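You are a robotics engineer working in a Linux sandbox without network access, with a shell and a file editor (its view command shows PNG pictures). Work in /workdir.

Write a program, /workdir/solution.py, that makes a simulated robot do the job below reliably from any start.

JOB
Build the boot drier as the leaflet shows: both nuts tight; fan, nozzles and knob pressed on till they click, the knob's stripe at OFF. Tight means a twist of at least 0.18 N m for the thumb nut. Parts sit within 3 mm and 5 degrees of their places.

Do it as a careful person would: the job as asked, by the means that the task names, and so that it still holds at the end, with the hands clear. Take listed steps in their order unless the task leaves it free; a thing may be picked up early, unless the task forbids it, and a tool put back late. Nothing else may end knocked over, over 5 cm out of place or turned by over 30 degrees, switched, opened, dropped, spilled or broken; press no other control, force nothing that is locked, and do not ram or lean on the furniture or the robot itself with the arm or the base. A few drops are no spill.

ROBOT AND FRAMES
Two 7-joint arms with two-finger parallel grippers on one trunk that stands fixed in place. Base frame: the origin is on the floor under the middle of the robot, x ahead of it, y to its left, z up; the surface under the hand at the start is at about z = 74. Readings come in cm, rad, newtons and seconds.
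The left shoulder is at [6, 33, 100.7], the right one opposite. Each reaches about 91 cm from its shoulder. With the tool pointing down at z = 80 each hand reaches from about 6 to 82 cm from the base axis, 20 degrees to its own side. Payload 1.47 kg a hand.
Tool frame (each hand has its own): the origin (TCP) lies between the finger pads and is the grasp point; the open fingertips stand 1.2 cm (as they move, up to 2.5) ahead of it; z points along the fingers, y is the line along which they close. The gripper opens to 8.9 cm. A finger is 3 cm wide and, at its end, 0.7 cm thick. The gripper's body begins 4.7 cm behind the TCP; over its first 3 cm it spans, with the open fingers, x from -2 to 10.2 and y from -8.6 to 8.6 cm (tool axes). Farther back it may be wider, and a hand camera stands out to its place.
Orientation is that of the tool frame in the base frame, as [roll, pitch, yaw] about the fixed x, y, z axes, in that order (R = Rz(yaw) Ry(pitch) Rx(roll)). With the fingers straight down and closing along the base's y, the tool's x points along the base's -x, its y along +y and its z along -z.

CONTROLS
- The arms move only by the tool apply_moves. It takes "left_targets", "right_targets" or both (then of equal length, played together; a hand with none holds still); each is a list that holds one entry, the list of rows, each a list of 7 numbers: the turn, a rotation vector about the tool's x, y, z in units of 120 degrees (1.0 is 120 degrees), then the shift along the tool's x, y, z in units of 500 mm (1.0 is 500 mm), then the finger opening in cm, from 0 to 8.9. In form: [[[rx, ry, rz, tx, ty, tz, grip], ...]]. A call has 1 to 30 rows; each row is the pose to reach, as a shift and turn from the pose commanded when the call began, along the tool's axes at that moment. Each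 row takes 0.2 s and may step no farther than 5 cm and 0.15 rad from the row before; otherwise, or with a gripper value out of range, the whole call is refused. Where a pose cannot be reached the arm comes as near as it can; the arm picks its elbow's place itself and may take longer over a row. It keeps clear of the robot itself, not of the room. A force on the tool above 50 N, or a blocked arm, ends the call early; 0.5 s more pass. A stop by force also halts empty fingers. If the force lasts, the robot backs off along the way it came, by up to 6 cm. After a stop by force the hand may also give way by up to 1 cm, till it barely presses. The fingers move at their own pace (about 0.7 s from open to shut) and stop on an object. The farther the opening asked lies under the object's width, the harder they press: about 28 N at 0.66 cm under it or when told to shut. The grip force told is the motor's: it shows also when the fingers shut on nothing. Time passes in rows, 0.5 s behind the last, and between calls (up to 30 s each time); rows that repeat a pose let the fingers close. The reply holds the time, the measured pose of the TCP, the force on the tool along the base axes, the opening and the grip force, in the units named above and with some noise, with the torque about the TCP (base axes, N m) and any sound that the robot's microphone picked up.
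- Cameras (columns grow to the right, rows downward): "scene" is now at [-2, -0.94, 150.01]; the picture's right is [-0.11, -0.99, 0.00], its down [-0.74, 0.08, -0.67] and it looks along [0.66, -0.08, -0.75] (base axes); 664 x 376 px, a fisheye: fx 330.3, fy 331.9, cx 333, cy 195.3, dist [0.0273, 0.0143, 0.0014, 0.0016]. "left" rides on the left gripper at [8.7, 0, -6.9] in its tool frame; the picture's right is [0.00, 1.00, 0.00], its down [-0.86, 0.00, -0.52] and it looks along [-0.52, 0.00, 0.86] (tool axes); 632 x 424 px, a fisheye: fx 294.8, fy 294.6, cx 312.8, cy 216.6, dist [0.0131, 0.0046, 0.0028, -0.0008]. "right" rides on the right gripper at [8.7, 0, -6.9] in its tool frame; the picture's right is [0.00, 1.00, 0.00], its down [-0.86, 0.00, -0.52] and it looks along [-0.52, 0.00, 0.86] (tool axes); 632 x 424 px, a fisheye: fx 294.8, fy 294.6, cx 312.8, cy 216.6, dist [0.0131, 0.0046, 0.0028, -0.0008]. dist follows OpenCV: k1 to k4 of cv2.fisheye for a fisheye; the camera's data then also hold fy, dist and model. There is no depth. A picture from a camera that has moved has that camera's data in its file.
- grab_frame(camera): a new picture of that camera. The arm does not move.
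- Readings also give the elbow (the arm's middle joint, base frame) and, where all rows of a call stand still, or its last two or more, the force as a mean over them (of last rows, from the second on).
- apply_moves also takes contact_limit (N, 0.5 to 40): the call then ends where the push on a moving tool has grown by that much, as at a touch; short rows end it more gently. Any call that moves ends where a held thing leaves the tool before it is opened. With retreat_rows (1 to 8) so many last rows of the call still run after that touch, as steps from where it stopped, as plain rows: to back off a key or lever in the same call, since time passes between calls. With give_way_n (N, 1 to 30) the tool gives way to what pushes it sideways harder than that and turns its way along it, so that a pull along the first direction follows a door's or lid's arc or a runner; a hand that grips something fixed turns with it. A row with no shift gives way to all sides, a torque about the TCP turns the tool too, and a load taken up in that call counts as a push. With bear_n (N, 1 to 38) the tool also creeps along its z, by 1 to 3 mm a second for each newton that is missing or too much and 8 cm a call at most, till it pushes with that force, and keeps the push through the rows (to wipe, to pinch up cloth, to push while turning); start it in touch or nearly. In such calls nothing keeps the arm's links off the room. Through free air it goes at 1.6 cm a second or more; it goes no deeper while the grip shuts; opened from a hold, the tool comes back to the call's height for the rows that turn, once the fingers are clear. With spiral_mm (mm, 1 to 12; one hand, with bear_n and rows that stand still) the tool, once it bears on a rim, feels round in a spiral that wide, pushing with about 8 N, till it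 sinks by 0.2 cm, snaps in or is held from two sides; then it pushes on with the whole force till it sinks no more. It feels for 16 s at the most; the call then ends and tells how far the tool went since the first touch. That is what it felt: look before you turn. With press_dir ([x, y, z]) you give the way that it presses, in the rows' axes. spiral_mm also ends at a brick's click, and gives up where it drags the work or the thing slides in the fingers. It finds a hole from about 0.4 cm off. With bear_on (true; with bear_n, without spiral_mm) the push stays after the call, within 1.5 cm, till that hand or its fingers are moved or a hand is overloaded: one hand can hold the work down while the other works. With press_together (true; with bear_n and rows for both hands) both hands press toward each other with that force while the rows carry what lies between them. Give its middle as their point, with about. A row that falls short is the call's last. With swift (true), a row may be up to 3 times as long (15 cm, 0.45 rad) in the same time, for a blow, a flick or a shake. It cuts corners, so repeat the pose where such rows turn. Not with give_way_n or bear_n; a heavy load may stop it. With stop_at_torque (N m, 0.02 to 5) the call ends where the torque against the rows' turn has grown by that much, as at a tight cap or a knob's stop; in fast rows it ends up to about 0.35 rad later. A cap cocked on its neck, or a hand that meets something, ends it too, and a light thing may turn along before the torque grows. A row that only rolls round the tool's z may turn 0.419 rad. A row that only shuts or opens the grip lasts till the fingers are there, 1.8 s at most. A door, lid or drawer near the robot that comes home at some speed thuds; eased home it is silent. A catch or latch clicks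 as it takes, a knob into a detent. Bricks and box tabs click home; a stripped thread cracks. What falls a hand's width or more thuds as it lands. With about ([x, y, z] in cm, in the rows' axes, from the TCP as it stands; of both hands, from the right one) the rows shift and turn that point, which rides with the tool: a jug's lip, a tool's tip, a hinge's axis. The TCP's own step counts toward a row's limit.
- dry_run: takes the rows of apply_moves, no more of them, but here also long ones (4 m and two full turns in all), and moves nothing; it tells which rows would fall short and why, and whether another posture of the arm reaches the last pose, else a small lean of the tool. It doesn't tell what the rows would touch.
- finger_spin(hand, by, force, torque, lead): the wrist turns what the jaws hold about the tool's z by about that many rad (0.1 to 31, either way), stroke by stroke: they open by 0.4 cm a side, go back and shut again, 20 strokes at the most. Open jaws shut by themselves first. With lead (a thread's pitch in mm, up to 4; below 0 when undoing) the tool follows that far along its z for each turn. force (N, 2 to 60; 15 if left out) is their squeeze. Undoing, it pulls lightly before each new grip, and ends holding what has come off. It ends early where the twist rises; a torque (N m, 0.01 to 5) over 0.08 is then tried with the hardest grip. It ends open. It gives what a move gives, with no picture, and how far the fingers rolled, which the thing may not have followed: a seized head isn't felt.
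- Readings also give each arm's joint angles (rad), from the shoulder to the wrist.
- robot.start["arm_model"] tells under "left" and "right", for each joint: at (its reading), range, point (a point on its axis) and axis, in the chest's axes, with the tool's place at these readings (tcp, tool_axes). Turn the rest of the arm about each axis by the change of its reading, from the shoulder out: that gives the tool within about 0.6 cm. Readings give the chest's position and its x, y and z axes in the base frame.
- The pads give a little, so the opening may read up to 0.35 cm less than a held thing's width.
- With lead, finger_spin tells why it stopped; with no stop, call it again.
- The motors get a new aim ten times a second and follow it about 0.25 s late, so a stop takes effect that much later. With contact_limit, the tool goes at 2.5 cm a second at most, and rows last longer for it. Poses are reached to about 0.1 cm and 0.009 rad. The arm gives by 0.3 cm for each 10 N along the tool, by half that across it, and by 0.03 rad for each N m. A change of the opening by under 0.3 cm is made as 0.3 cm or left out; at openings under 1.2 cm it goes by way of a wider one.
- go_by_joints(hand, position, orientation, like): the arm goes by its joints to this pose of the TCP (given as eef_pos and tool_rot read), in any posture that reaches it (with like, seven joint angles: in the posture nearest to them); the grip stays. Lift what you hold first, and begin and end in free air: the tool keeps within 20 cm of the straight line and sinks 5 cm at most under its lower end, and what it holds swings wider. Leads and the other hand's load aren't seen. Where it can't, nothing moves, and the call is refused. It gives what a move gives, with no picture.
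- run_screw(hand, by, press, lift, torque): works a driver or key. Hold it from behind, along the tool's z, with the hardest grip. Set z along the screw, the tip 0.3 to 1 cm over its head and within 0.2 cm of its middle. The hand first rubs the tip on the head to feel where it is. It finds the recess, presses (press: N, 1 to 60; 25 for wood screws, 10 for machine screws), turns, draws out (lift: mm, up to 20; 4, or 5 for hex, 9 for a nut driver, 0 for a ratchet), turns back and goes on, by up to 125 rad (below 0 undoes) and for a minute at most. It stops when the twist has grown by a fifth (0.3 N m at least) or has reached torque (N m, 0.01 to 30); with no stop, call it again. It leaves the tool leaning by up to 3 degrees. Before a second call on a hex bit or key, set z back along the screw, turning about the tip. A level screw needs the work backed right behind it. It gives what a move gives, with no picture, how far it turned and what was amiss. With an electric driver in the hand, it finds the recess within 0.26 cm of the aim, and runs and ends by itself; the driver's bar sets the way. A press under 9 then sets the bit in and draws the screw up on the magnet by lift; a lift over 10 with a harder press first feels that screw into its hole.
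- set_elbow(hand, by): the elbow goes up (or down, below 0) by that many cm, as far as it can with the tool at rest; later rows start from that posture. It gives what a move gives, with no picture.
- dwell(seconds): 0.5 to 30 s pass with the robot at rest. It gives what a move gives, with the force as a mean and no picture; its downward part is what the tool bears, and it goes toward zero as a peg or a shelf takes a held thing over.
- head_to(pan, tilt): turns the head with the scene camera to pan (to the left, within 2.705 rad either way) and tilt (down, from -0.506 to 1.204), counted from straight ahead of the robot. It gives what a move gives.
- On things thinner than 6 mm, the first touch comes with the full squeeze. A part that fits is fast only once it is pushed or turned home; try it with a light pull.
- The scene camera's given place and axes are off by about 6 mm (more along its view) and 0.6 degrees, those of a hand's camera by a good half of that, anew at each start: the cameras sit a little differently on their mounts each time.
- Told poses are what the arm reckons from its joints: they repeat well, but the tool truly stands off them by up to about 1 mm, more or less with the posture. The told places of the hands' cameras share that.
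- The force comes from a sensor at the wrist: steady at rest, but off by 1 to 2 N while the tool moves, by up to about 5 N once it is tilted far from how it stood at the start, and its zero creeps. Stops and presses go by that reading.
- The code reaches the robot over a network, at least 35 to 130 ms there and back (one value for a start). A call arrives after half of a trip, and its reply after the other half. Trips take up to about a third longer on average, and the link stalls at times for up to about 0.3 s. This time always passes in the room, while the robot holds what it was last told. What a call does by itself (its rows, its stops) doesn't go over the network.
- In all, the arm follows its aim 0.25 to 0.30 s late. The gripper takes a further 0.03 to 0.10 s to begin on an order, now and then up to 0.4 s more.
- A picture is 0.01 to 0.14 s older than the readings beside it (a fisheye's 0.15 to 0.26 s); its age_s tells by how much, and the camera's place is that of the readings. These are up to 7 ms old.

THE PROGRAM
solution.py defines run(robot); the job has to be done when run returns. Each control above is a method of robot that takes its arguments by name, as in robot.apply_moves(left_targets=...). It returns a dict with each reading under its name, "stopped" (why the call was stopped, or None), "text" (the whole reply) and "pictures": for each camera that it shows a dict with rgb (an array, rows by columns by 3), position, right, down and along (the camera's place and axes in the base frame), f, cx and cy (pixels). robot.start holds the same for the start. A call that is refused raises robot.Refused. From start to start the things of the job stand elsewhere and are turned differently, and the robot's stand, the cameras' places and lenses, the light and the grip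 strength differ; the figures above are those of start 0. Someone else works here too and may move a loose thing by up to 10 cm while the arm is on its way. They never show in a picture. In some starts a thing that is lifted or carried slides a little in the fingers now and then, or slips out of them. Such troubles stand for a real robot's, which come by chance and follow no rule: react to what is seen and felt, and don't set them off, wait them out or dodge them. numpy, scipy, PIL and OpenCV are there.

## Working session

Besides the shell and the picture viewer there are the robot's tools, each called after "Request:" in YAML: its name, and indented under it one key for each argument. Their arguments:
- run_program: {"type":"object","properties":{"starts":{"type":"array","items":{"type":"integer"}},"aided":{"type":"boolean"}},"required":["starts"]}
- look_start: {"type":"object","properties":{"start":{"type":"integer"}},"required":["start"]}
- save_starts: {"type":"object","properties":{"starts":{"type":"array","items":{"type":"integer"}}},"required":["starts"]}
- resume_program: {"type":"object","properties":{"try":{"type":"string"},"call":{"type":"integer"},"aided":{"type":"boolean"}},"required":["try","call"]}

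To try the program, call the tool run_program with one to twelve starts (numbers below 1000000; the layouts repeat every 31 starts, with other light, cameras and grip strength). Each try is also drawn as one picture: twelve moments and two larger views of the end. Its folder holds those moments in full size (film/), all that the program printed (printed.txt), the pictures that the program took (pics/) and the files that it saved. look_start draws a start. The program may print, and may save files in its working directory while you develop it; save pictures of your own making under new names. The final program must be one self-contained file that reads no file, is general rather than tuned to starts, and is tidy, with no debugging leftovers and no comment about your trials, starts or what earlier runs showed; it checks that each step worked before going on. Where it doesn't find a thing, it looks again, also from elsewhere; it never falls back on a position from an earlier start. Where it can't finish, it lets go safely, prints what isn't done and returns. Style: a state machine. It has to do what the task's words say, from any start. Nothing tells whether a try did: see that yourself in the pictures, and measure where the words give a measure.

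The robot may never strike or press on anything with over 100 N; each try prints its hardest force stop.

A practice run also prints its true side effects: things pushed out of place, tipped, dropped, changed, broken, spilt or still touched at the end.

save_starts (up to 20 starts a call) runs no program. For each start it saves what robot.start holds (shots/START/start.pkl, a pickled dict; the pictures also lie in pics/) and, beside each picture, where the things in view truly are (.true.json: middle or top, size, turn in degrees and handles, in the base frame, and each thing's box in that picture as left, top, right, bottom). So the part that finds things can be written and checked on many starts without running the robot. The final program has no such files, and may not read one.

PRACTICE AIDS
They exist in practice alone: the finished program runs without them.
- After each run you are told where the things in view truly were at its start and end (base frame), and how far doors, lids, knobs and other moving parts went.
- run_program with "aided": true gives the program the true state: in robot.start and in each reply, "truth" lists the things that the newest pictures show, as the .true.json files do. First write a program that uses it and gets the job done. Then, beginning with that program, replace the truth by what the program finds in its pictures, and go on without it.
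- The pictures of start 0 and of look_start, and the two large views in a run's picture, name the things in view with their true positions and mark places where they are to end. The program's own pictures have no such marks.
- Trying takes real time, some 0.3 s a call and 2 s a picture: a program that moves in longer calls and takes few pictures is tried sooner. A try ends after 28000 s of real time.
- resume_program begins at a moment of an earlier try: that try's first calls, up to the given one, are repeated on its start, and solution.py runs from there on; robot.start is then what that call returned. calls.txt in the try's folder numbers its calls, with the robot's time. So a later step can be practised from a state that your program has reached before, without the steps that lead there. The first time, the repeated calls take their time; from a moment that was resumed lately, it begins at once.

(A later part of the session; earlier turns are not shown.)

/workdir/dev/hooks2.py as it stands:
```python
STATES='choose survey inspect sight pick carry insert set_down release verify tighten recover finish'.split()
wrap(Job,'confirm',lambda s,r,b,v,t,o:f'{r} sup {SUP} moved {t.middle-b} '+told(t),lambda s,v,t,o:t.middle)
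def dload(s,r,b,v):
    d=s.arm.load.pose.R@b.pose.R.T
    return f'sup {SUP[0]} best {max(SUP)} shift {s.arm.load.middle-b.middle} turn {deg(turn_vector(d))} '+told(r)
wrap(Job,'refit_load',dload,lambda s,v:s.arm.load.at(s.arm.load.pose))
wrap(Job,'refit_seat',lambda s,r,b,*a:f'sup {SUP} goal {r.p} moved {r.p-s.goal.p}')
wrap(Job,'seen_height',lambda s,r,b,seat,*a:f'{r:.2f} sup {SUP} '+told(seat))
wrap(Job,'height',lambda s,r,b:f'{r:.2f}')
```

Request:
run_program:
  starts: [0,3,7,8,15,18,19,20,27,29]
  aided: true

```text
start 0: the program ran to its end; ended at 1668 s after 602 calls; force stops 0; side effects: none; picture: runs/018_start0/film.png
truly, at the start (base frame, cm): boot drier base middle [52.2, -2.1, 77.8], turned 90.0 degrees; charcoal filter middle [49.2, 35.0, 77.1], turned -172.0 degrees; charcoal filter middle [37.9, 29.8, 74.9], turned -180.0 degrees; drier cover middle [65.0, 26.0, 77.1], turned -90.0 degrees; short air tube middle [60.0, -15.2, 78.6], turned -172.0 degrees; long air tube middle [69.0, -23.5, 82.5], turned -90.0 degrees; short air tube middle [48.2, -48.5, 79.1], turned -84.0 degrees; long air tube middle [69.0, -30.5, 82.5], turned -90.0 degrees; fan wheel middle [46.6, 16.6, 76.6], turned -173.0 degrees; thumb nut middle [65.1, -44.4, 75.2], turned 178.0 degrees; thumb nut middle [52.5, -43.9, 74.9], turned -4.0 degrees; air nozzle middle [53.0, -23.0, 77.3], turned -90.0 degrees; air nozzle middle [46.0, -23.0, 77.3], turned -90.0 degrees; air nozzle middle [57.0, -37.0, 76.7], turned 80.0 degrees; air nozzle middle [51.4, -30.9, 76.7], turned 25.0 degrees; timer knob middle [49.5, -39.0, 75.9], turned -125.0 degrees
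truly, at the end (base frame, cm): boot drier base middle [52.0, -2.2, 77.8], turned 90.0 degrees; drier cover middle [49.6, -2.2, 81.0], turned -90.0 degrees; short air tube middle [53.8, -7.2, 85.2], turned -145.0 degrees; long air tube middle [45.4, 2.7, 87.7], turned -29.0 degrees; short air tube middle [53.8, 2.8, 85.2], turned -26.0 degrees; long air tube middle [45.4, -7.2, 87.7], turned 20.0 degrees; thumb nut middle [49.6, 7.6, 80.8], turned 15.0 degrees; thumb nut middle [49.5, -12.0, 80.8], turned -62.0 degrees; air nozzle middle [53.8, -7.2, 91.5], turned -101.0 degrees; air nozzle middle [53.8, 2.8, 91.5], turned -108.0 degrees; air nozzle middle [57.0, -36.7, 76.7], turned 92.0 degrees; air nozzle middle [51.7, -30.8, 76.7], turned 18.0 degrees; timer knob middle [59.8, 4.8, 79.0], turned 90.0 degrees; cover board middle [57.5, 26.0, 74.9], turned -90.0 degrees; tube board middle [57.5, -31.0, 75.3], turned -90.0 degrees; drier leaflet middle [87.0, 24.0, 87.3], turned -90.0 degrees
Snag in release: the right arm fell short
Snag in choose: there is no way to build in the nut
Snag in release: the right arm fell short
Snag in pick: the right arm fell short
sim 1668s calls 602 cpu 478 wall 4201 rss 216MB

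start 3: the program ran to its end; ended at 1699 s after 581 calls; force stops 0; side effects: none; picture: runs/018_start3/film.png
truly, at the start (base frame, cm): boot drier base middle [52.0, -3.0, 77.8], turned -90.0 degrees; charcoal filter middle [47.9, 32.0, 77.1], turned -1.0 degrees; charcoal filter middle [33.7, 38.1, 74.7], turned -8.0 degrees; drier cover middle [59.7, 26.2, 77.1], turned 93.0 degrees; short air tube middle [57.0, -23.5, 80.0], turned -90.0 degrees; long air tube middle [64.0, -23.5, 82.5], turned -90.0 degrees; short air tube middle [52.2, -24.8, 80.0], turned 147.0 degrees; long air tube middle [64.0, -30.5, 82.5], turned -90.0 degrees; fan wheel middle [45.4, 16.3, 76.6], turned 178.0 degrees; thumb nut middle [42.4, -47.4, 74.7], turned -30.0 degrees; thumb nut middle [63.2, -42.8, 75.6], turned 93.0 degrees; air nozzle middle [49.5, -17.1, 75.7], turned 104.0 degrees; air nozzle middle [38.3, -24.2, 76.7], turned 148.0 degrees; air nozzle middle [48.0, -30.0, 77.3], turned -90.0 degrees; air nozzle middle [46.3, -37.1, 76.7], turned -10.0 degrees; timer knob middle [47.4, -47.6, 75.0], turned -78.0 degrees
truly, at the end (base frame, cm): boot drier base middle [51.9, -3.0, 77.8], turned -90.0 degrees; drier cover middle [54.3, -3.1, 81.0], turned 90.0 degrees; short air tube middle [50.1, -8.0, 85.2], turned 45.0 degrees; long air tube middle [58.4, -8.1, 87.7], turned -135.0 degrees; short air tube middle [52.2, -24.8, 80.0], turned 147.0 degrees; long air tube middle [58.5, 1.8, 87.7], turned -15.0 degrees; thumb nut middle [54.4, 6.8, 80.8], turned 3.0 degrees; thumb nut middle [54.3, -12.8, 80.8], turned 131.0 degrees; air nozzle middle [65.0, -54.9, 75.7], turned -48.0 degrees; air nozzle middle [38.4, -23.9, 76.7],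 turned 64.0 degrees; air nozzle middle [48.0, -30.0, 77.3], turned -90.0 degrees; air nozzle middle [46.4, -36.8, 76.7], turned 76.0 degrees; timer knob middle [44.1, -10.0, 79.0], turned -91.0 degrees; cover board middle [52.8, 27.9, 74.9], turned -91.0 degrees; tube board middle [52.5, -31.0, 75.3], turned -90.0 degrees
sim 1699s calls 581 cpu 672 wall 4215 rss 207MB

start 7: the program ran to its end; ended at 1109 s after 425 calls; force stops 0; side effects: none; picture: runs/018_start7/film.png
truly, at the start (base frame, cm): boot drier base middle [46.9, 2.8, 77.8], turned -20.0 degrees; charcoal filter middle [47.5, 35.0, 77.1], turned 0.0 degrees; charcoal filter middle [41.0, 35.0, 77.1], turned 0.0 degrees; drier cover middle [60.0, 31.0, 77.1], turned -90.0 degrees; short air tube middle [57.0, -18.5, 80.0], turned -90.0 degrees; long air tube middle [64.0, -18.5, 82.5], turned -90.0 degrees; short air tube middle [48.1, -42.2, 79.1], turned -44.0 degrees; long air tube middle [64.0, -25.5, 82.5], turned -90.0 degrees; fan wheel middle [44.0, 22.7, 76.6], turned -90.0 degrees; thumb nut middle [45.2, -34.7, 75.6], turned -13.0 degrees; thumb nut middle [55.3, -40.5, 74.7], turned -8.0 degrees; air nozzle middle [48.7, -10.9, 76.4], turned 73.0 degrees; air nozzle middle [38.1, -15.3, 76.7], turned -8.0 degrees; air nozzle middle [48.0, -25.0, 77.3], turned -90.0 degrees; air nozzle middle [41.6, -26.0, 76.7], turned 2.0 degrees; timer knob middle [50.1, -30.8, 75.9], turned 54.0 degrees
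truly, at the end (base frame, cm): boot drier base middle [46.8, 2.8, 77.8], turned -20.0 degrees; drier cover middle [47.5, 5.1, 81.0], turned -20.0 degrees; short air tube middle [50.8, -0.6, 85.2], turned 173.0 degrees; long air tube middle [53.7, 7.3, 87.7], turned -123.0 degrees; short air tube middle [41.4, 2.9, 85.2], turned -12.0 degrees; long air tube middle [44.3, 10.8, 87.7], turned -68.0 degrees; thumb nut middle [56.8, 1.8, 80.8], turned -84.0 degrees; thumb nut middle [38.4, 8.6, 80.8], turned -134.0 degrees; air nozzle middle [44.3, 10.8, 96.5], turned 87.0 degrees; air nozzle middle [47.9, 1.7, 81.8], turned 158.0 degrees; air nozzle middle [50.8, -0.6, 91.5], turned -65.0 degrees; air nozzle middle [41.4, 2.9, 91.5], turned -103.0 degrees; timer knob middle [50.7, -6.8, 79.0], turned -21.0 degrees; cover board middle [52.5, 31.0, 74.9], turned -90.0 degrees; tube board middle [52.5, -26.0, 75.3], turned -90.0 degrees
The boot drier is built.
sim 1108s calls 425 cpu 190 wall 2926 rss 206MB

start 8: the program ran to its end; ended at 956 s after 432 calls; force stops 0; side effects: none; picture: runs/018_start8/film.png
truly, at the start (base frame, cm): boot drier base middle [52.0, 2.0, 77.8], turned -90.0 degrees; charcoal filter middle [47.5, 35.0, 77.1], turned 0.0 degrees; charcoal filter middle [32.3, 40.3, 74.7], turned 23.0 degrees; drier cover middle [60.0, 31.0, 77.1], turned -90.0 degrees; short air tube middle [57.0, -18.5, 80.0], turned -90.0 degrees; long air tube middle [64.0, -18.5, 82.5], turned -90.0 degrees; short air tube middle [56.3, -41.2, 79.1], turned -107.0 degrees; long air tube middle [64.0, -25.5, 82.5], turned -90.0 degrees; fan wheel middle [38.4, 23.3, 76.6], turned 175.0 degrees; thumb nut middle [49.9, -40.5, 74.7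], turned 123.0 degrees; thumb nut middle [62.9, -39.5, 74.7], turned -15.0 degrees; air nozzle middle [52.7, -12.4, 76.1], turned 60.0 degrees; air nozzle middle [40.5, -15.2, 76.7], turned -114.0 degrees; air nozzle middle [50.8, -27.5, 76.7], turned -27.0 degrees; air nozzle middle [41.0, -25.0, 77.3], turned -90.0 degrees; timer knob middle [43.1, -38.9, 75.6], turned -122.0 degrees
truly, at the end (base frame, cm): boot drier base middle [52.0, 2.0, 77.8], turned -90.0 degrees; charcoal filter middle [54.5, 8.2, 77.1], turned -90.0 degrees; charcoal filter middle [9.2, 21.7, 5.3], turned 63.0 degrees; drier cover middle [60.0, 31.0, 77.1], turned -90.0 degrees; short air tube middle [57.0, -18.5, 80.0], turned -90.0 degrees; long air tube middle [64.0, -18.5, 82.5], turned -90.0 degrees; short air tube middle [56.3, -41.2, 79.1], turned -107.0 degrees; long air tube middle [64.0, -25.5, 82.5], turned -90.0 degrees; fan wheel middle [54.5, 2.0, 77.5], turned 161.0 degrees; thumb nut middle [49.9, -40.5, 74.7], turned 123.0 degrees; thumb nut middle [62.9, -39.5, 74.7], turned -15.0 degrees; air nozzle middle [44.9, -53.3, 75.8], turned -97.0 degrees; air nozzle middle [40.6, -15.5, 76.7], turned -66.0 degrees; air nozzle middle [50.8, -27.8, 76.7], turned -94.0 degrees; air nozzle middle [41.0, -25.0, 77.3], turned -90.0 degrees; timer knob middle [43.1, -38.9, 75.6], turned -122.0 degrees
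Snag in release: the right arm fell short
Not done: 1 x filter, 1 x cover, 2 x nut, 1 x knob, 2 x long tube, 2 x short tube, 4 x nozzle
sim 956s calls 432 cpu 698 wall 3016 rss 213MB

start 15: the program ran to its end; ended at 507 s after 230 calls; force stops 0; side effects: none; picture: runs/018_start15/film.png
truly, at the start (base frame, cm): boot drier base middle [66.4, 8.5, 77.8], turned -7.0 degrees; charcoal filter middle [62.5, 40.0, 77.1], turned 0.0 degrees; charcoal filter middle [56.0, 40.0, 77.1], turned 0.0 degrees; drier cover middle [74.7, 40.3, 77.1], turned 93.0 degrees; short air tube middle [72.0, -13.5, 80.0], turned -90.0 degrees; long air tube middle [79.0, -13.5, 82.5], turned -90.0 degrees; short air tube middle [65.9, -26.2, 80.0], turned -76.0 degrees; long air tube middle [79.0, -20.5, 82.5], turned -90.0 degrees; fan wheel middle [52.7, 26.6, 76.6], turned 30.0 degrees; thumb nut middle [69.8, -36.9, 74.7], turned 42.0 degrees; thumb nut middle [76.7, -38.1, 74.7], turned -28.0 degrees; air nozzle middle [63.0, -13.0, 77.3], turned -90.0 degrees; air nozzle middle [53.0, -10.6, 76.7], turned 124.0 degrees; air nozzle middle [63.0, -20.0, 77.3], turned -90.0 degrees; air nozzle middle [54.7, -22.5, 76.7], turned 172.0 degrees; timer knob middle [58.5, -37.8, 75.0], turned -111.0 degrees
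truly, at the end (base frame, cm): boot drier base middle [63.1, 9.8, 77.8], turned -1.0 degrees; charcoal filter middle [59.0, 22.2, 75.4], turned -90.0 degrees; charcoal filter middle [57.0, 12.3, 77.1], turned 179.0 degrees; drier cover middle [74.7, 40.3, 77.1], turned 93.0 degrees; short air tube middle [72.0, -13.5, 80.0], turned -90.0 degrees; long air tube middle [79.0, -13.5, 82.5], turned -90.0 degrees; short air tube middle [65.9, -26.2, 80.0], turned -76.0 degrees; long air tube middle [79.0, -20.5, 82.5], turned -90.0 degrees; fan wheel middle [63.2, 12.3, 77.5], turned 48.0 degrees; thumb nut middle [69.8, -36.9, 74.7], turned 42.0 degrees; air nozzle middle [63.0, -13.0, 77.3], turned -90.0 degrees; air nozzle middle [53.0, -10.6, 76.7], turned 124.0 degrees; air nozzle middle [63.0, -20.0, 77.3], turned -90.0 degrees; air nozzle middle [54.7, -22.5, 76.7], turned 172.0 degrees; timer knob middle [58.5, -37.8, 75.0], turned -111.0 degrees; cover board middle [67.5, 36.0, 74.9], turned -90.0 degrees
Snag in release: the left arm fell short
Snag in carry: the left arm stopped: stopped (left hand): the held thing left the tool; the commanded pose is now the measured one
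Snag in choose: there is no way to build in the filter
Snag in choose: there is no way to build in the filter
Snag in choose: there is no way to build in the filter
sim 506s calls 230 cpu 250 wall 1453 rss 211MB

start 18: the program ran to its end; ended at 978 s after 437 calls; force stops 0; side effects: airer filter1 on the floor; picture: runs/018_start18/film.png
truly, at the start (base frame, cm): boot drier base middle [56.4, -7.6, 77.8], turned -91.0 degrees; charcoal filter middle [57.5, 25.0, 77.1], turned 0.0 degrees; charcoal filter middle [43.4, 23.2, 74.7], turned -167.0 degrees; drier cover middle [70.0, 21.0, 77.1], turned -90.0 degrees; short air tube middle [67.0, -28.5, 80.0], turned -90.0 degrees; long air tube middle [74.0, -28.5, 82.5], turned -90.0 degrees; short air tube middle [68.7, -54.5, 75.4], turned 179.0 degrees; long air tube middle [74.0, -35.5, 82.5], turned -90.0 degrees; fan wheel middle [56.0, 10.6, 76.6], turned 100.0 degrees; thumb nut middle [65.1, -53.1, 74.7], turned 162.0 degrees; thumb nut middle [61.1, -40.8, 75.6], turned 106.0 degrees; air nozzle middle [60.6, -21.5, 75.7], turned 80.0 degrees; air nozzle middle [52.4, -24.2, 76.6], turned 29.0 degrees; air nozzle middle [61.9, -30.6, 76.7], turned 0.0 degrees; air nozzle middle [50.2, -37.4, 76.7], turned 19.0 degrees; timer knob middle [59.9, -52.6, 75.0], turned -26.0 degrees
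truly, at the end (base frame, cm): boot drier base middle [56.3, -7.8, 77.8], turned -91.0 degrees; charcoal filter middle [59.0, -1.7, 77.1], turned -91.0 degrees; charcoal filter middle [64.3, 35.1, 0.7], turned 153.0 degrees; drier cover middle [70.0, 21.0, 77.1], turned -90.0 degrees; short air tube middle [67.0, -28.5, 80.0], turned -90.0 degrees; long air tube middle [74.0, -28.5, 82.5], turned -90.0 degrees; short air tube middle [68.7, -54.5, 75.4], turned 179.0 degrees; long air tube middle [74.0, -35.5, 82.5], turned -90.0 degrees; fan wheel middle [58.8, -7.9, 77.5], turned 50.0 degrees; thumb nut middle [65.1, -53.1, 74.7], turned 162.0 degrees; thumb nut middle [61.1, -40.8, 75.6], turned 106.0 degrees; air nozzle middle [48.0, -52.9, 75.7], turned -170.0 degrees; air nozzle middle [52.4, -24.2, 76.6], turned 29.0 degrees; air nozzle middle [61.9, -30.6, 76.7], turned 0.0 degrees; air nozzle middle [50.2, -37.4, 76.7], turned 19.0 degrees; timer knob middle [59.9, -52.6, 75.0], turned -26.0 degrees
Snag in release: the right arm fell short
Snag in pick: the left arm stopped: stopped in row 5 (left hand): the held thing left the tool; the commanded pose is now the measured one
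Snag in carry: the left arm stopped: stopped in row 2 (left hand): the held thing left the tool; the commanded pose is now the measured one
Not done: 1 x filter, 1 x cover, 2 x nut, 1 x knob, 2 x long tube, 2 x short tube, 4 x nozzle
sim 978s calls 437 cpu 668 wall 2789 rss 213MB

start 19: the program ran to its end; ended at 1197 s after 438 calls; force stops 0; side effects: none; picture: runs/018_start19/film.png
truly, at the start (base frame, cm): boot drier base middle [58.1, 7.8, 77.8], turned -178.0 degrees; charcoal filter middle [57.5, 40.0, 77.1], turned 0.0 degrees; charcoal filter middle [48.2, 47.7, 77.1], turned -30.0 degrees; drier cover middle [70.0, 36.0, 77.1], turned -90.0 degrees; short air tube middle [64.9, -5.3, 78.4], turned 10.0 degrees; long air tube middle [74.0, -13.5, 82.5], turned -90.0 degrees; short air tube middle [62.1, -26.8, 80.0], turned -12.0 degrees; long air tube middle [74.0, -20.5, 82.5], turned -90.0 degrees; fan wheel middle [45.8, 27.0, 76.5], turned -33.0 degrees; thumb nut middle [68.4, -26.2, 75.6], turned 167.0 degrees; thumb nut middle [49.7, -32.9, 75.6], turned -167.0 degrees; air nozzle middle [58.0, -13.0, 77.3], turned -90.0 degrees; air nozzle middle [47.2, -11.3, 76.6], turned -136.0 degrees; air nozzle middle [58.0, -20.0, 77.3], turned -90.0 degrees; air nozzle middle [50.8, -23.4, 76.7], turned 23.0 degrees; timer knob middle [55.4, -37.9, 75.0], turned 7.0 degrees
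truly, at the end (base frame, cm): boot drier base middle [58.0, 7.8, 77.8], turned -178.0 degrees; drier cover middle [58.2, 5.3, 81.0], turned -178.0 degrees; short air tube middle [63.1, 9.6, 85.2], turned -29.0 degrees; long air tube middle [53.3, 0.9, 87.7], turned -44.0 degrees; short air tube middle [53.1, 9.3, 85.2], turned 47.0 degrees; long air tube middle [63.3, 1.3, 87.7], turned -111.0 degrees; thumb nut middle [67.9, 5.6, 80.8], turned 52.0 degrees; thumb nut middle [48.3, 5.0, 80.8], turned -152.0 degrees; air nozzle middle [53.1, 9.3, 91.5], turned -26.0 degrees; air nozzle middle [63.1, 9.6, 91.5], turned 75.0 degrees; air nozzle middle [53.3, 0.9, 96.5], turned -132.0 degrees; air nozzle middle [63.3, 1.2, 96.5], turned -103.0 degrees; timer knob middle [50.8, 15.2, 79.0], turned -178.0 degrees; cover board middle [62.5, 36.0, 74.9], turned -90.0 degrees
Snag in release: the left arm fell short
The boot drier is built.
sim 1197s calls 437 cpu 240 wall 3259 rss 209MB

start 20: the program ran to its end; ended at 1475 s after 562 calls; force stops 0; side effects: none; picture: runs/018_start20/film.png
truly, at the start (base frame, cm): boot drier base middle [62.4, -0.6, 77.8], turned -7.0 degrees; charcoal filter middle [57.5, 30.0, 77.1], turned 0.0 degrees; charcoal filter middle [48.6, 40.0, 77.0], turned -145.0 degrees; drier cover middle [69.0, 31.5, 77.1], turned -81.0 degrees; short air tube middle [68.0, -14.7, 77.7], turned 178.0 degrees; long air tube middle [74.0, -23.5, 82.5], turned -90.0 degrees; short air tube middle [73.1, -50.9, 75.4], turned -180.0 degrees; long air tube middle [74.0, -30.5, 82.5], turned -90.0 degrees; fan wheel middle [47.3, 16.6, 76.6], turned 101.0 degrees; thumb nut middle [68.5, -48.8, 74.7], turned 83.0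 degrees; thumb nut middle [60.5, -44.0, 75.0], turned 109.0 degrees; air nozzle middle [58.0, -23.0, 77.3], turned -90.0 degrees; air nozzle middle [51.0, -23.0, 77.3], turned -90.0 degrees; air nozzle middle [56.8, -30.9, 76.7], turned 66.0 degrees; air nozzle middle [51.0, -30.0, 77.3], turned -90.0 degrees; timer knob middle [50.7, -47.8, 75.0], turned -114.0 degrees
truly, at the end (base frame, cm): boot drier base middle [59.3, 0.6, 77.8], turned -1.0 degrees; drier cover middle [59.4, 3.2, 81.0], turned 179.0 degrees; short air tube middle [54.4, -1.0, 85.2], turned 121.0 degrees; long air tube middle [64.5, 7.3, 87.7], turned -73.0 degrees; short air tube middle [64.3, -1.1, 85.2], turned 15.0 degrees; long air tube middle [54.5, 7.4, 87.7], turned -57.0 degrees; thumb nut middle [49.5, 3.3, 80.8], turned 127.0 degrees; thumb nut middle [69.1, 3.0, 80.8], turned -131.0 degrees; air nozzle middle [54.4, -1.0, 91.5], turned -80.0 degrees; air nozzle middle [54.5, 7.4, 96.5], turned -117.0 degrees; air nozzle middle [64.5, 7.3, 96.5], turned -155.0 degrees; air nozzle middle [64.3, -1.1, 91.5], turned 76.0 degrees; timer knob middle [66.2, -7.2, 79.0], turned -1.0 degrees
Snag in release: the left arm fell short
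Snag in release: the right arm fell short
Snag in release: the right arm fell short
The boot drier is built.
sim 1475s calls 562 cpu 414 wall 4011 rss 214MB

start 27: the program ran to its end; ended at 1238 s after 481 calls; force stops 0; side effects: none; picture: runs/018_start27/film.png
truly, at the start (base frame, cm): boot drier base middle [54.0, 3.2, 77.8], turned 89.0 degrees; charcoal filter middle [57.6, 35.9, 77.1], turned 5.0 degrees; charcoal filter middle [43.4, 33.6, 74.7], turned 7.0 degrees; drier cover middle [68.8, 35.2, 77.1], turned -81.0 degrees; short air tube middle [69.3, -7.7, 75.4], turned 179.0 degrees; long air tube middle [74.0, -18.5, 82.5], turned -90.0 degrees; short air tube middle [67.1, -42.4, 79.1], turned -135.0 degrees; long air tube middle [74.0, -25.5, 82.5], turned -90.0 degrees; fan wheel middle [55.1, 23.3, 76.6], turned -85.0 degrees; thumb nut middle [69.9, -36.2, 75.6], turned 163.0 degrees; thumb nut middle [60.9, -31.8, 75.6], turned -72.0 degrees; air nozzle middle [55.6, -16.2, 76.7], turned -137.0 degrees; air nozzle middle [46.5, -10.7, 75.7], turned 92.0 degrees; air nozzle middle [60.9, -23.8, 76.7], turned -2.0 degrees; air nozzle middle [50.7, -27.1, 76.7], turned 1.0 degrees; timer knob middle [53.3, -41.9, 75.0], turned 172.0 degrees
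truly, at the end (base frame, cm): boot drier base middle [53.6, 3.2, 77.8], turned 89.0 degrees; drier cover middle [51.2, 3.2, 81.0], turned -91.0 degrees; short air tube middle [55.5, 8.0, 85.2], turned -31.0 degrees; long air tube middle [47.1, 8.2, 87.7], turned 2.0 degrees; short air tube middle [55.3, -1.9, 85.2], turned -96.0 degrees; long air tube middle [46.9, -1.7, 87.7], turned -25.0 degrees; thumb nut middle [51.3, 13.0, 80.8], turned 145.0 degrees; thumb nut middle [50.9, -6.6, 80.8], turned -47.0 degrees; air nozzle middle [46.9, -1.8, 96.5], turned 6.0 degrees; air nozzle middle [55.3, -1.9, 91.5], turned 0.0 degrees; air nozzle middle [47.1, 8.2, 96.5], turned 82.0 degrees; air nozzle middle [55.5, 8.0, 91.5], turned -73.0 degrees; timer knob middle [61.4, 10.0, 79.0], turned 90.0 degrees
Snag in release: the right arm fell short
The boot drier is built.
sim 1238s calls 480 cpu 204 wall 3263 rss 215MB

start 29: the program ran to its end; ended at 1067 s after 411 calls; force stops 0; side effects: none; picture: runs/018_start29/film.png
truly, at the start (base frame, cm): boot drier base middle [61.9, 2.8, 77.8], turned 20.0 degrees; charcoal filter middle [45.3, 35.9, 76.2], turned -180.0 degrees; charcoal filter middle [51.0, 35.0, 77.1], turned 0.0 degrees; drier cover middle [70.0, 31.0, 77.1], turned -90.0 degrees; short air tube middle [67.0, -18.5, 80.0], turned -90.0 degrees; long air tube middle [74.0, -18.5, 82.5], turned -90.0 degrees; short air tube middle [50.1, -36.6, 80.0], turned 171.0 degrees; long air tube middle [74.0, -25.5, 82.5], turned -90.0 degrees; fan wheel middle [54.0, 22.7, 76.6], turned -90.0 degrees; thumb nut middle [55.6, -40.1, 75.2], turned -7.0 degrees; thumb nut middle [59.2, -43.5, 74.7], turned 57.0 degrees;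 air nozzle middle [58.7, -14.7, 76.7], turned 56.0 degrees; air nozzle middle [50.1, -14.7, 76.7], turned 51.0 degrees; air nozzle middle [59.8, -28.4, 76.7], turned -171.0 degrees; air nozzle middle [55.0, -24.1, 76.7], turned 118.0 degrees; timer knob middle [62.9, -37.6, 75.9], turned -78.0 degrees
truly, at the end (base frame, cm): boot drier base middle [61.8, 2.9, 77.8], turned 21.0 degrees; drier cover middle [61.0, 5.3, 81.0], turned 21.0 degrees; short air tube middle [57.8, -0.4, 85.2], turned -137.0 degrees; long air tube middle [64.2, 11.0, 87.7], turned -68.0 degrees; short air tube middle [67.2, 3.1, 85.2], turned -17.0 degrees; long air tube middle [54.8, 7.5, 87.7], turned -51.0 degrees; thumb nut middle [70.1, 8.7, 80.8], turned 126.0 degrees; thumb nut middle [51.7, 1.8, 80.8], turned 81.0 degrees; air nozzle middle [57.8, -0.4, 91.5], turned -98.0 degrees; air nozzle middle [67.2, 3.1, 91.5], turned -88.0 degrees; air nozzle middle [54.8, 7.4, 96.5], turned -175.0 degrees; air nozzle middle [64.2, 11.0, 96.5], turned -82.0 degrees; timer knob middle [71.1, -1.9, 79.0], turned 20.0 degrees
Snag in release: the left arm fell short
The boot drier is built.
sim 1067s calls 408 cpu 216 wall 2902 rss 209MB
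```

```bash
cd /workdir; wc -l src/*; cat /tmp/mem.txt | awk 'NR%6==0' | head -20; cat dev/lg.sh; cat dev/build.py
```

```text
  103 src/00_head.py
  204 src/10_shape.py
   65 src/15_parts.py
  105 src/20_view.py
   85 src/30_fit.py
  272 src/40_find.py
   70 src/50_kin.py
   82 src/55_holds.py
  125 src/60_site.py
  221 src/65_plan.py
   94 src/70_arm.py
  337 src/80_job.py
 1763 total
1743/2240 7.74,
1669/2315 1.44,
1703/2281 1.21,
1686/2298 0.72,
1569/2415 0.89,
1563/2421 1.18,
1613/2371 1.05,
1589/2394 2.32,
1193/2790 1.34,
771/3213 0.48,
785/3199 0.56,
612/3371 0.47,
#!/bin/bash
# lg.sh run [from-call] [lines]
f=$(ls -d /workdir/runs/$1*|head -1)/log.txt
awk -v c=${2:-0} '/^==/{n=$3; sub("#","",n); if(n+0>=c) on=1} on' $f | grep -v "go_by [lr]  p" | grep -v "^        [a-z]" | grep -v " apply [lr]  p" | sed -e "s/; the commanded pose.*//; s/stopped in row \([0-9]*\) (.* hand): the force on the tool changed by as much as was asked/TOUCH\1/; s/'contact_limit': /cl/; s/the [a-z]* tool went since the first touch/went/; s/ cpu .*//; s/ true tilt/ T/; s/stopped in row . (.* hand): //; s/  */ /g" | cut -c1-230 | head -${3:-100}
"""build.py final | dev [stop-expr] [resume.pk]"""
import glob,sys,base64,os,re
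src='\n\n\n'.join(open(f).read().strip('\n') for f in sorted(glob.glob('/workdir/src/*.py')))+'\n'
if sys.argv[1]=='dev':
    stop=sys.argv[2] if len(sys.argv)>2 and sys.argv[2] else 'False'; res=None; call=0
    if len(sys.argv)>3:
        m=re.match(r's(\d+)_(\w+)\.pk',os.path.basename(sys.argv[3])); call=int(m[1]); res=(m[2],base64.b64encode(open(sys.argv[3],'rb').read()).decode())
    src='import os\nos.environ["OMP_NUM_THREADS"]=os.environ["OPENBLAS_NUM_THREADS"]="1"\n'+src+f"\n\nSTOP=lambda job,name:{stop}\nCALL0={call}\nRESUME={res!r}\nHOOKS2={open('/workdir/dev/hooks2.py').read()!r}\n"+open('/workdir/dev/hooks.py').read()
open('/workdir/solution.py','w').write(src); compile(src,'solution.py','exec'); print(len(src.split('\n')),'lines')
```

```bash
cd /workdir; cat src/80_job.py
```

```text
# ---------------------------------------------------------------- the state machine

TIGHT = 0.25  # the twist that the nuts get, in N m
CLOSE = (6, 4, 3, 2, 1.5, 1, 0.7)  # the widths for fitting a thing in a close view
MOST_STATES, MOST_SURVEYS, MOST_SNAGS = 600, 12, 20


class Job:
    """Each state is a method that returns the next state."""

    def __init__(self, robot):
        self.arms, self.site = [Arm(robot, hand) for hand in HANDS], Site()
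        self.planner = Planner(self.arms, self.site)
        self.arm, self.move, self.part, self.goal = self.arms[0], None, None, None
        self.inspected, self.in_the_way, self.blamed = set(), [], set()
        self.stale, self.slid = True, False
        self.surveys = self.snags = self.tries = 0

    # ------------------------------------------------------------ deciding and looking

    def choose(self):
        """Goes on with the leaflet's next step, or with what has to come before it."""
        site, seats = self.site, self.site.next_seats()
        if not seats or self.surveys > MOST_SURVEYS or self.snags > MOST_SNAGS:
            return self.finish
        parts = self.in_the_way[:1] or [part for part in site.loose if part.kind == seats[0].kind]
        if self.stale or not (parts or any(seat.filled for seat in seats)):
            return self.survey
        if not self.in_the_way and not self.slid and any(seat.kind == "nut" and not seat.done for seat in site.seats):
            self.slid, self.move = True, self.planner.slide()
            return self.pick if self.move else self.choose
        if not self.in_the_way and any(seat.filled for seat in seats):
            return self.tighten
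        self.part = next((part for part in parts if part not in self.inspected), None)
        if self.part:
            return self.inspect
        if self.in_the_way:
            self.move = self.planner.set_aside(self.in_the_way.pop(0))
            return self.pick if self.move else self.choose
        self.move = self.planner.build_in(parts, seats)
        if not self.move:
            return self.blame(parts + seats)
        return self.sight if self.move.seat and self.move.seat.kind == "cover" else self.pick

    def survey(self):
        """Looks over the table with both hand cameras, from other places each time, and takes stock."""
        site, views = self.site, []
        for arm in self.arms:
            arm.set_grip(WIDE)
            shots = []
            for tool in self.planner.lookouts(arm, self.surveys):
                self.travel(arm, tool)
                shots.append(arm.shot())
            arm.camera = arm.camera or calibrate(shots)
            views += [View(*shot, *arm.camera) for shot in shots]
        self.surveys += 1
        self.stale, self.slid = not site.take_stock(views), False
        kind = site.next_seats()[0].kind
        self.in_the_way = [part for part in site.loose if part.kind != kind and site.gap(part, site.drier()) < 1.5]
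        return self.choose

    def inspect(self):
        """Looks closely at a part from two sides to see exactly where and how it lies."""
        arm, tools = self.planner.viewpoints(self.part)
        arm.set_grip(WIDE)
        views, before = [], self.part.middle
        for tool in tools:
            self.travel(arm, tool)
            views.append(arm.look())
        self.stale = not self.site.find_again(self.part, views)
        if np.linalg.norm(self.part.middle - before) < 3:
            self.inspected.add(self.part)
        return self.choose

    def sight(self):
        """Takes the base's bearings from above, since the cover will hide it from the hand that carries it."""
        move, base = self.move, self.site.base
        place = base.pose.inverse() @ move.goal
        move.arm.set_grip(WIDE)
        self.travel(move.arm, (move.goal @ move.hold.tool).backed(BACK))
        self.refit_base(move.arm.look(), self.site.things(base))
        self.move = move._replace(goal=base.pose @ place)
        return self.pick

    # ------------------------------------------------------------ moving a part

    def pick(self):
        """Checks from right above that the part is still there, takes it and lifts it."""
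        arm, part, hold = self.move.arm, self.move.part, self.move.hold.tool
        arm.set_grip(self.move.hold.opening)
        self.travel(arm, (self.move.start @ hold).backed(BACK))
        seen = part.at(self.move.start)
        if not self.confirm(arm.look(), seen, self.site.things(part)):
            self.inspected.discard(part)
            self.planner.shunned.append(arm.aim.backed(-BACK))
            self.stale, self.snags = part is self.site.base, self.snags + 1
            return self.choose
        arm.move(seen.pose @ hold, contact_limit=6)
        arm.set_grip(0)
        if not self.holding():
            raise Snag(f"the fingers missed the {part.kind}")
        arm.part, arm.load, self.tries = part, part.at(arm.pose.inverse() @ seen.pose), 0
        if part is self.site.base:
            arm.move(arm.aim.shifted(self.move.goal.p - self.move.start.p), 0.6, contact_limit=20)
            return self.release
        arm.move(arm.aim.shifted(3 * UP), 1.0, contact_limit=15)
        return self.carry

    def carry(self):
        """Brings the part to just above where it goes, lining it up by what the camera sees of both."""
        arm, seat, self.goal = self.arm, self.move.seat, self.move.goal
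        entry, place = LEAFLET[seat.kind].entry if seat else 0.8, self.site.base.pose.inverse() @ self.goal
        self.travel(arm, self.tool_at(entry + 2.5))
        for gap in (entry + 0.8, entry + 0.2) if seat else (entry,):
            if not self.holding():
                raise Snag(f"the {arm.part.kind} slipped out")
            view = arm.look()
            held = self.refit_load(view)
            if seat and seat.kind != "cover":
                self.goal = self.refit_seat(view, held, place)
            if angle_between(held.pose.z, self.goal.z) > 0.45 or not self.planner.fits(self.tool_at(0), self.move):
                raise Snag(f"the {arm.part.kind} has slid too far in the fingers")
            arm.move(self.tool_at(gap), contact_limit=6)
        return self.insert if seat else self.set_down

    def insert(self):
        """Lowers the part till it touches, feels for the way in if it stands on a rim, and presses it home."""
        arm, step = self.arm, LEAFLET[self.move.seat.kind]
        arm.clicked, before = False, np.inf
        arm.try_move(self.tool_at(-0.3), 0.15, contact_limit=step.touch)
        while self.holding() and not arm.clicked and 0.35 < self.height() < before - 0.3:
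            before = self.height()
            arm.press(step.push, 2, spiral_mm=3.5)
        for force in (27, 32, 37):
            if step.clicks and self.holding() and not arm.clicked and self.height() < 0.6:
                arm.press(force)
        if self.holding() and (arm.clicked if step.clicks else self.height() < 0.35):
            self.site.fill(self.move.seat, arm.part)
            return self.release
        self.tries += 1
        arm.move(self.tool_at(step.entry + 2.5), 1.0, contact_limit=15)
        if self.tries > 2:
            raise Snag(f"the {arm.part.kind} doesn't go in")
        self.move = self.move._replace(goal=self.goal)
        return self.carry

    def set_down(self):
        self.arm.try_move(self.tool_at(-0.15), 0.15, contact_limit=3)
        return self.release

    def release(self):
        arm, part = self.arm, self.arm.part
        part.pose, arm.part, arm.load = arm.pose @ arm.load.pose, None, None
        self.inspected.discard(part)
        arm.set_grip(self.move.hold.opening)
        arm.move(arm.aim.backed(BACK), 1.5)
        return self.verify if self.move.seat else self.choose

    def verify(self):
        """Sees whether the part sits in its place; one that doesn't is a loose part again."""
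        seat = self.move.seat
        if seat.kind == "cover":
            self.refit_base(self.arm.look(), self.site.things(self.site.base))
        elif self.seen_height(seat) > LEAFLET[seat.kind].rest + 0.6 and not self.arm.clicked:
            seat.filled = seat.done = False
            raise Snag(f"the {seat.kind} isn't in its place")
        return self.choose

    def tighten(self):
        """Runs down the nut that was put on its stud, till it is tight."""
        seat = next(seat for seat in self.site.next_seats() if seat.filled)
        cost, arm, tool = self.planner.spin(seat.pose.shifted(LEAFLET["nut"].rest * UP), self.site.things(seat))
        if cost == np.inf:
            return self.blame([seat])
        arm.set_grip(NUT + PLAY)
        self.travel(arm, tool.backed(3))
        height = self.seen_height(seat)
        if not -0.25 < height < 1.1:
            seat.filled = False
            raise Snag("the nut doesn't stand on its stud")
        arm.move(Pose(seat.pose.p + (height + NUT_GRIP) * UP, tool.R), contact_limit=5)
        for _ in range(3):
            tight = arm.spin(20, TIGHT)
            if arm.reply["stopped"]:
                break
        arm.move(arm.aim.backed(4), 1.5)
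        left = self.seen_height(seat)
        seat.done, seat.filled = tight and left < 0.3, left < max(0.3, height - 0.15)
        if not seat.done:
            raise Snag("the nut isn't tight")
        return self.choose

    # ------------------------------------------------------------ when it goes wrong, and the end

    def recover(self):
        """Gets the hand clear, puts down what it holds and has the table looked over again."""
        arm, self.stale = self.arm, True
        self.snags += 1
        self.planner.shunned.append(arm.aim)
        if self.snags > MOST_SNAGS:
            return self.finish
        if arm.load and self.holding() and arm.part is not self.site.base:
            arm.try_move(arm.pose.shifted(2 * UP), 1.0, contact_limit=15)
            self.move = self.planner.put_down(self.move, arm.load)
            return self.carry
        self.let_go(arm)
        return self.choose

    def finish(self):
        """Lets go of what is held, rests both arms and tells what isn't done."""
        self.snags = MOST_SNAGS + 1
        if self.arm.load:
            self.arm.try_move(self.arm.pose.shifted(-30 * UP), contact_limit=3)
            self.let_go(self.arm)
        left = collections.Counter(seat.kind for seat in self.site.seats if not seat.done)
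        print("Not done: " + ", ".join(f"{n} x {kind}" for kind, n in left.items()) if left else "The boot drier is built.")
        self.rest_arms()

    # ------------------------------------------------------------ what the states share

    def blame(self, wanted):
        """Has a loose part set aside where things can't be got at: one of these themselves, then the nearest."""
        gaps = {part: self.site.gap(part, wanted) for part in self.site.loose if part not in self.blamed}
        nearest = min(gaps, key=gaps.get, default=None)
        if nearest is None or gaps[nearest] > 8:
            raise Snag(f"there is no way to build in the {wanted[0].kind}")
        self.blamed.add(nearest)
        self.in_the_way.append(nearest)
        return self.choose

    def rest_arms(self, but=None):
        for arm in self.arms:
            if arm is not but and not arm.resting:
                self.go(arm, arm.rest)
                arm.resting = True

    def travel(self, arm, goal):
        self.rest_arms(arm)
        self.go(arm, goal)

    def go(self, arm, goal):
        """Takes the shortest free way to the goal."""
        self.arm, arm.resting = arm, False
        leave, stops = self.planner.way(arm, goal)
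        if np.linalg.norm(leave.p - arm.pose.p) > 0.5:
            arm.move(leave)
        for pose, posture in stops:
            arm.jump(pose, posture)
        if np.linalg.norm(goal.p - arm.aim.p) > 0.5:
            arm.move(goal, contact_limit=8)

    def let_go(self, arm):
        arm.part = arm.load = None
        arm.set_grip(min(arm.opening + PLAY, WIDE) if arm.grip == 0 else arm.grip)
        arm.try_move(arm.pose.backed(3), 1.0, contact_limit=10)

    def holding(self):
        return abs(self.arm.opening - self.move.hold.width) < min(0.45, 0.6 * self.move.hold.width)

    def tool_at(self, gap):
        """The tool pose that has the held part so high above its goal."""
        return self.goal.shifted(gap * UP) @ self.arm.load.pose.inverse()

    def height(self):
        return (self.arm.pose @ self.arm.load.pose).p[2] - self.goal.p[2]

    def confirm(self, view, thing, others):
        """Refines the pose of a thing at rest; tells whether the view shows it there."""
        tilt, tries = 0.02 / thing.shape.radius, [thing.at(thing.pose), thing.at(thing.pose)]
        supports = [fit([view], seen, [0.25, 0.25, 0.02, tilt, tilt, 8 * tilt], others, widths)
                    for seen, widths in zip(tries, (CLOSE[2:], CLOSE))]
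        seen = tries[supports[1] > supports[0] + 0.05]
        if max(supports) < 0.33 or np.linalg.norm(seen.middle - thing.middle) > 1:
            return False
        thing.pose = seen.pose
        return True

    def refit_base(self, view, others):
        base = self.site.base
        settle(base)
        in_sight = view.shows(base.pose.out(base.shape.edges(base.pose.into(view.camera.p))[0]), others).sum() > 60
        if in_sight and not self.confirm(view, base, others):
            raise Snag("the base isn't where it was")

    def refit_load(self, view):
        """Finds how the part lies in the fingers, where it may have slid or swung; returns it as the view has it."""
        load, axes = self.arm.load, view.tool.R
        held, pinch = load.at(view.tool @ load.pose), Pose((0, 0, tip_ahead(self.move.hold.width) - 0.7))
        doubt = 0.27 if load.kind == "nozzle" and not self.tries else 0.05  # a nozzle's outline fits in many ways
        best = max(0.33, fit([view], held, [0.08, 0.04, 0.08, 0.003, 0.01, 0.003], (), CLOSE[1:], axes) + doubt)
        for lying in [load] + [flipped(load)] * (load.kind == "nut"):
            before = view.tool @ lying.pose
            for x, z, swing in CHANCE.normal(size=(30, 3)) * np.tile([(0.6, 0.6, 0), (0.6, 0.6, 0.2)], (15, 1)):
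                slid = load.at(view.tool @ pinch @ Pose((x, 0, z), turn([0, swing, 0])) @ pinch.inverse() @ lying.pose)
                support = fit([view], slid, [0.5, 0.04, 0.5, 0.003, 0.2 if swing else 0.01, 0.003], (), CLOSE, axes)
                support -= 0.03 * np.linalg.norm(slid.pose.p - before.p) + 0.12 * np.linalg.norm(slid.pose.R - before.R)
                best, held = (support, slid) if support > best else (best, held)
        if held.kind == "knob":
            turn_to_stripe([view], held)
        load.pose = view.tool.inverse() @ held.pose
        return held

    def refit_seat(self, view, held, place):
        """The goal for the held part by what the view shows of the base and, for a nozzle, of its tube."""
        site, part = self.site, self.arm.part
        self.refit_base(view, [held] + site.things(site.base, part))
        goal = site.base.pose @ place
        if part.kind == "nozzle":
            tube = min([seat for seat in site.seats if seat.kind in LENGTH], key=lambda seat: seat.distance(goal.p))
            seen = tube.at(tube.pose)
            fit([view], seen, [0.15, 0.15, 0.01, 0.002, 0.002, 0.001], [held] + site.things(tube, part), CLOSE[1:])
            goal = goal.shifted(seen.pose.out(tube.pose.into(goal.p)) - goal.p)
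        return goal

    def seen_height(self, seat):
        """How high above its place a new picture shows the part of a seat; endless if it doesn't show it."""
        view, site = self.arm.look(), self.site
        self.refit_base(view, site.things(site.base))
        tries = [seat.at(seat.pose.shifted(height * UP)) for height in (0, 0.4, 0.8, 1.4)]
        slack = [0.06, 0.06, 0.3, 0.003, 0.003, 0.003]
        supports = np.array([fit([view], seen, slack, site.things(seat), CLOSE[2:]) for seen in tries])
        heights = np.array([seen.pose.p[2] for seen in tries]) - seat.pose.p[2]
        return heights[np.argmax(supports - 0.1 * np.abs(heights))] if supports.max() > 0.25 else np.inf


def run(robot):
    cv2.setNumThreads(1)
    job = Job(robot)
    state = job.choose
    for count in itertools.count():
        try:
            state = job.finish() if count > MOST_STATES else state()
        except (Snag, robot.Refused) as snag:
            print(f"Snag in {state.__name__}: {snag}")
            state = None if state == job.finish or count > MOST_STATES else job.recover
        if state is None:
            return
```

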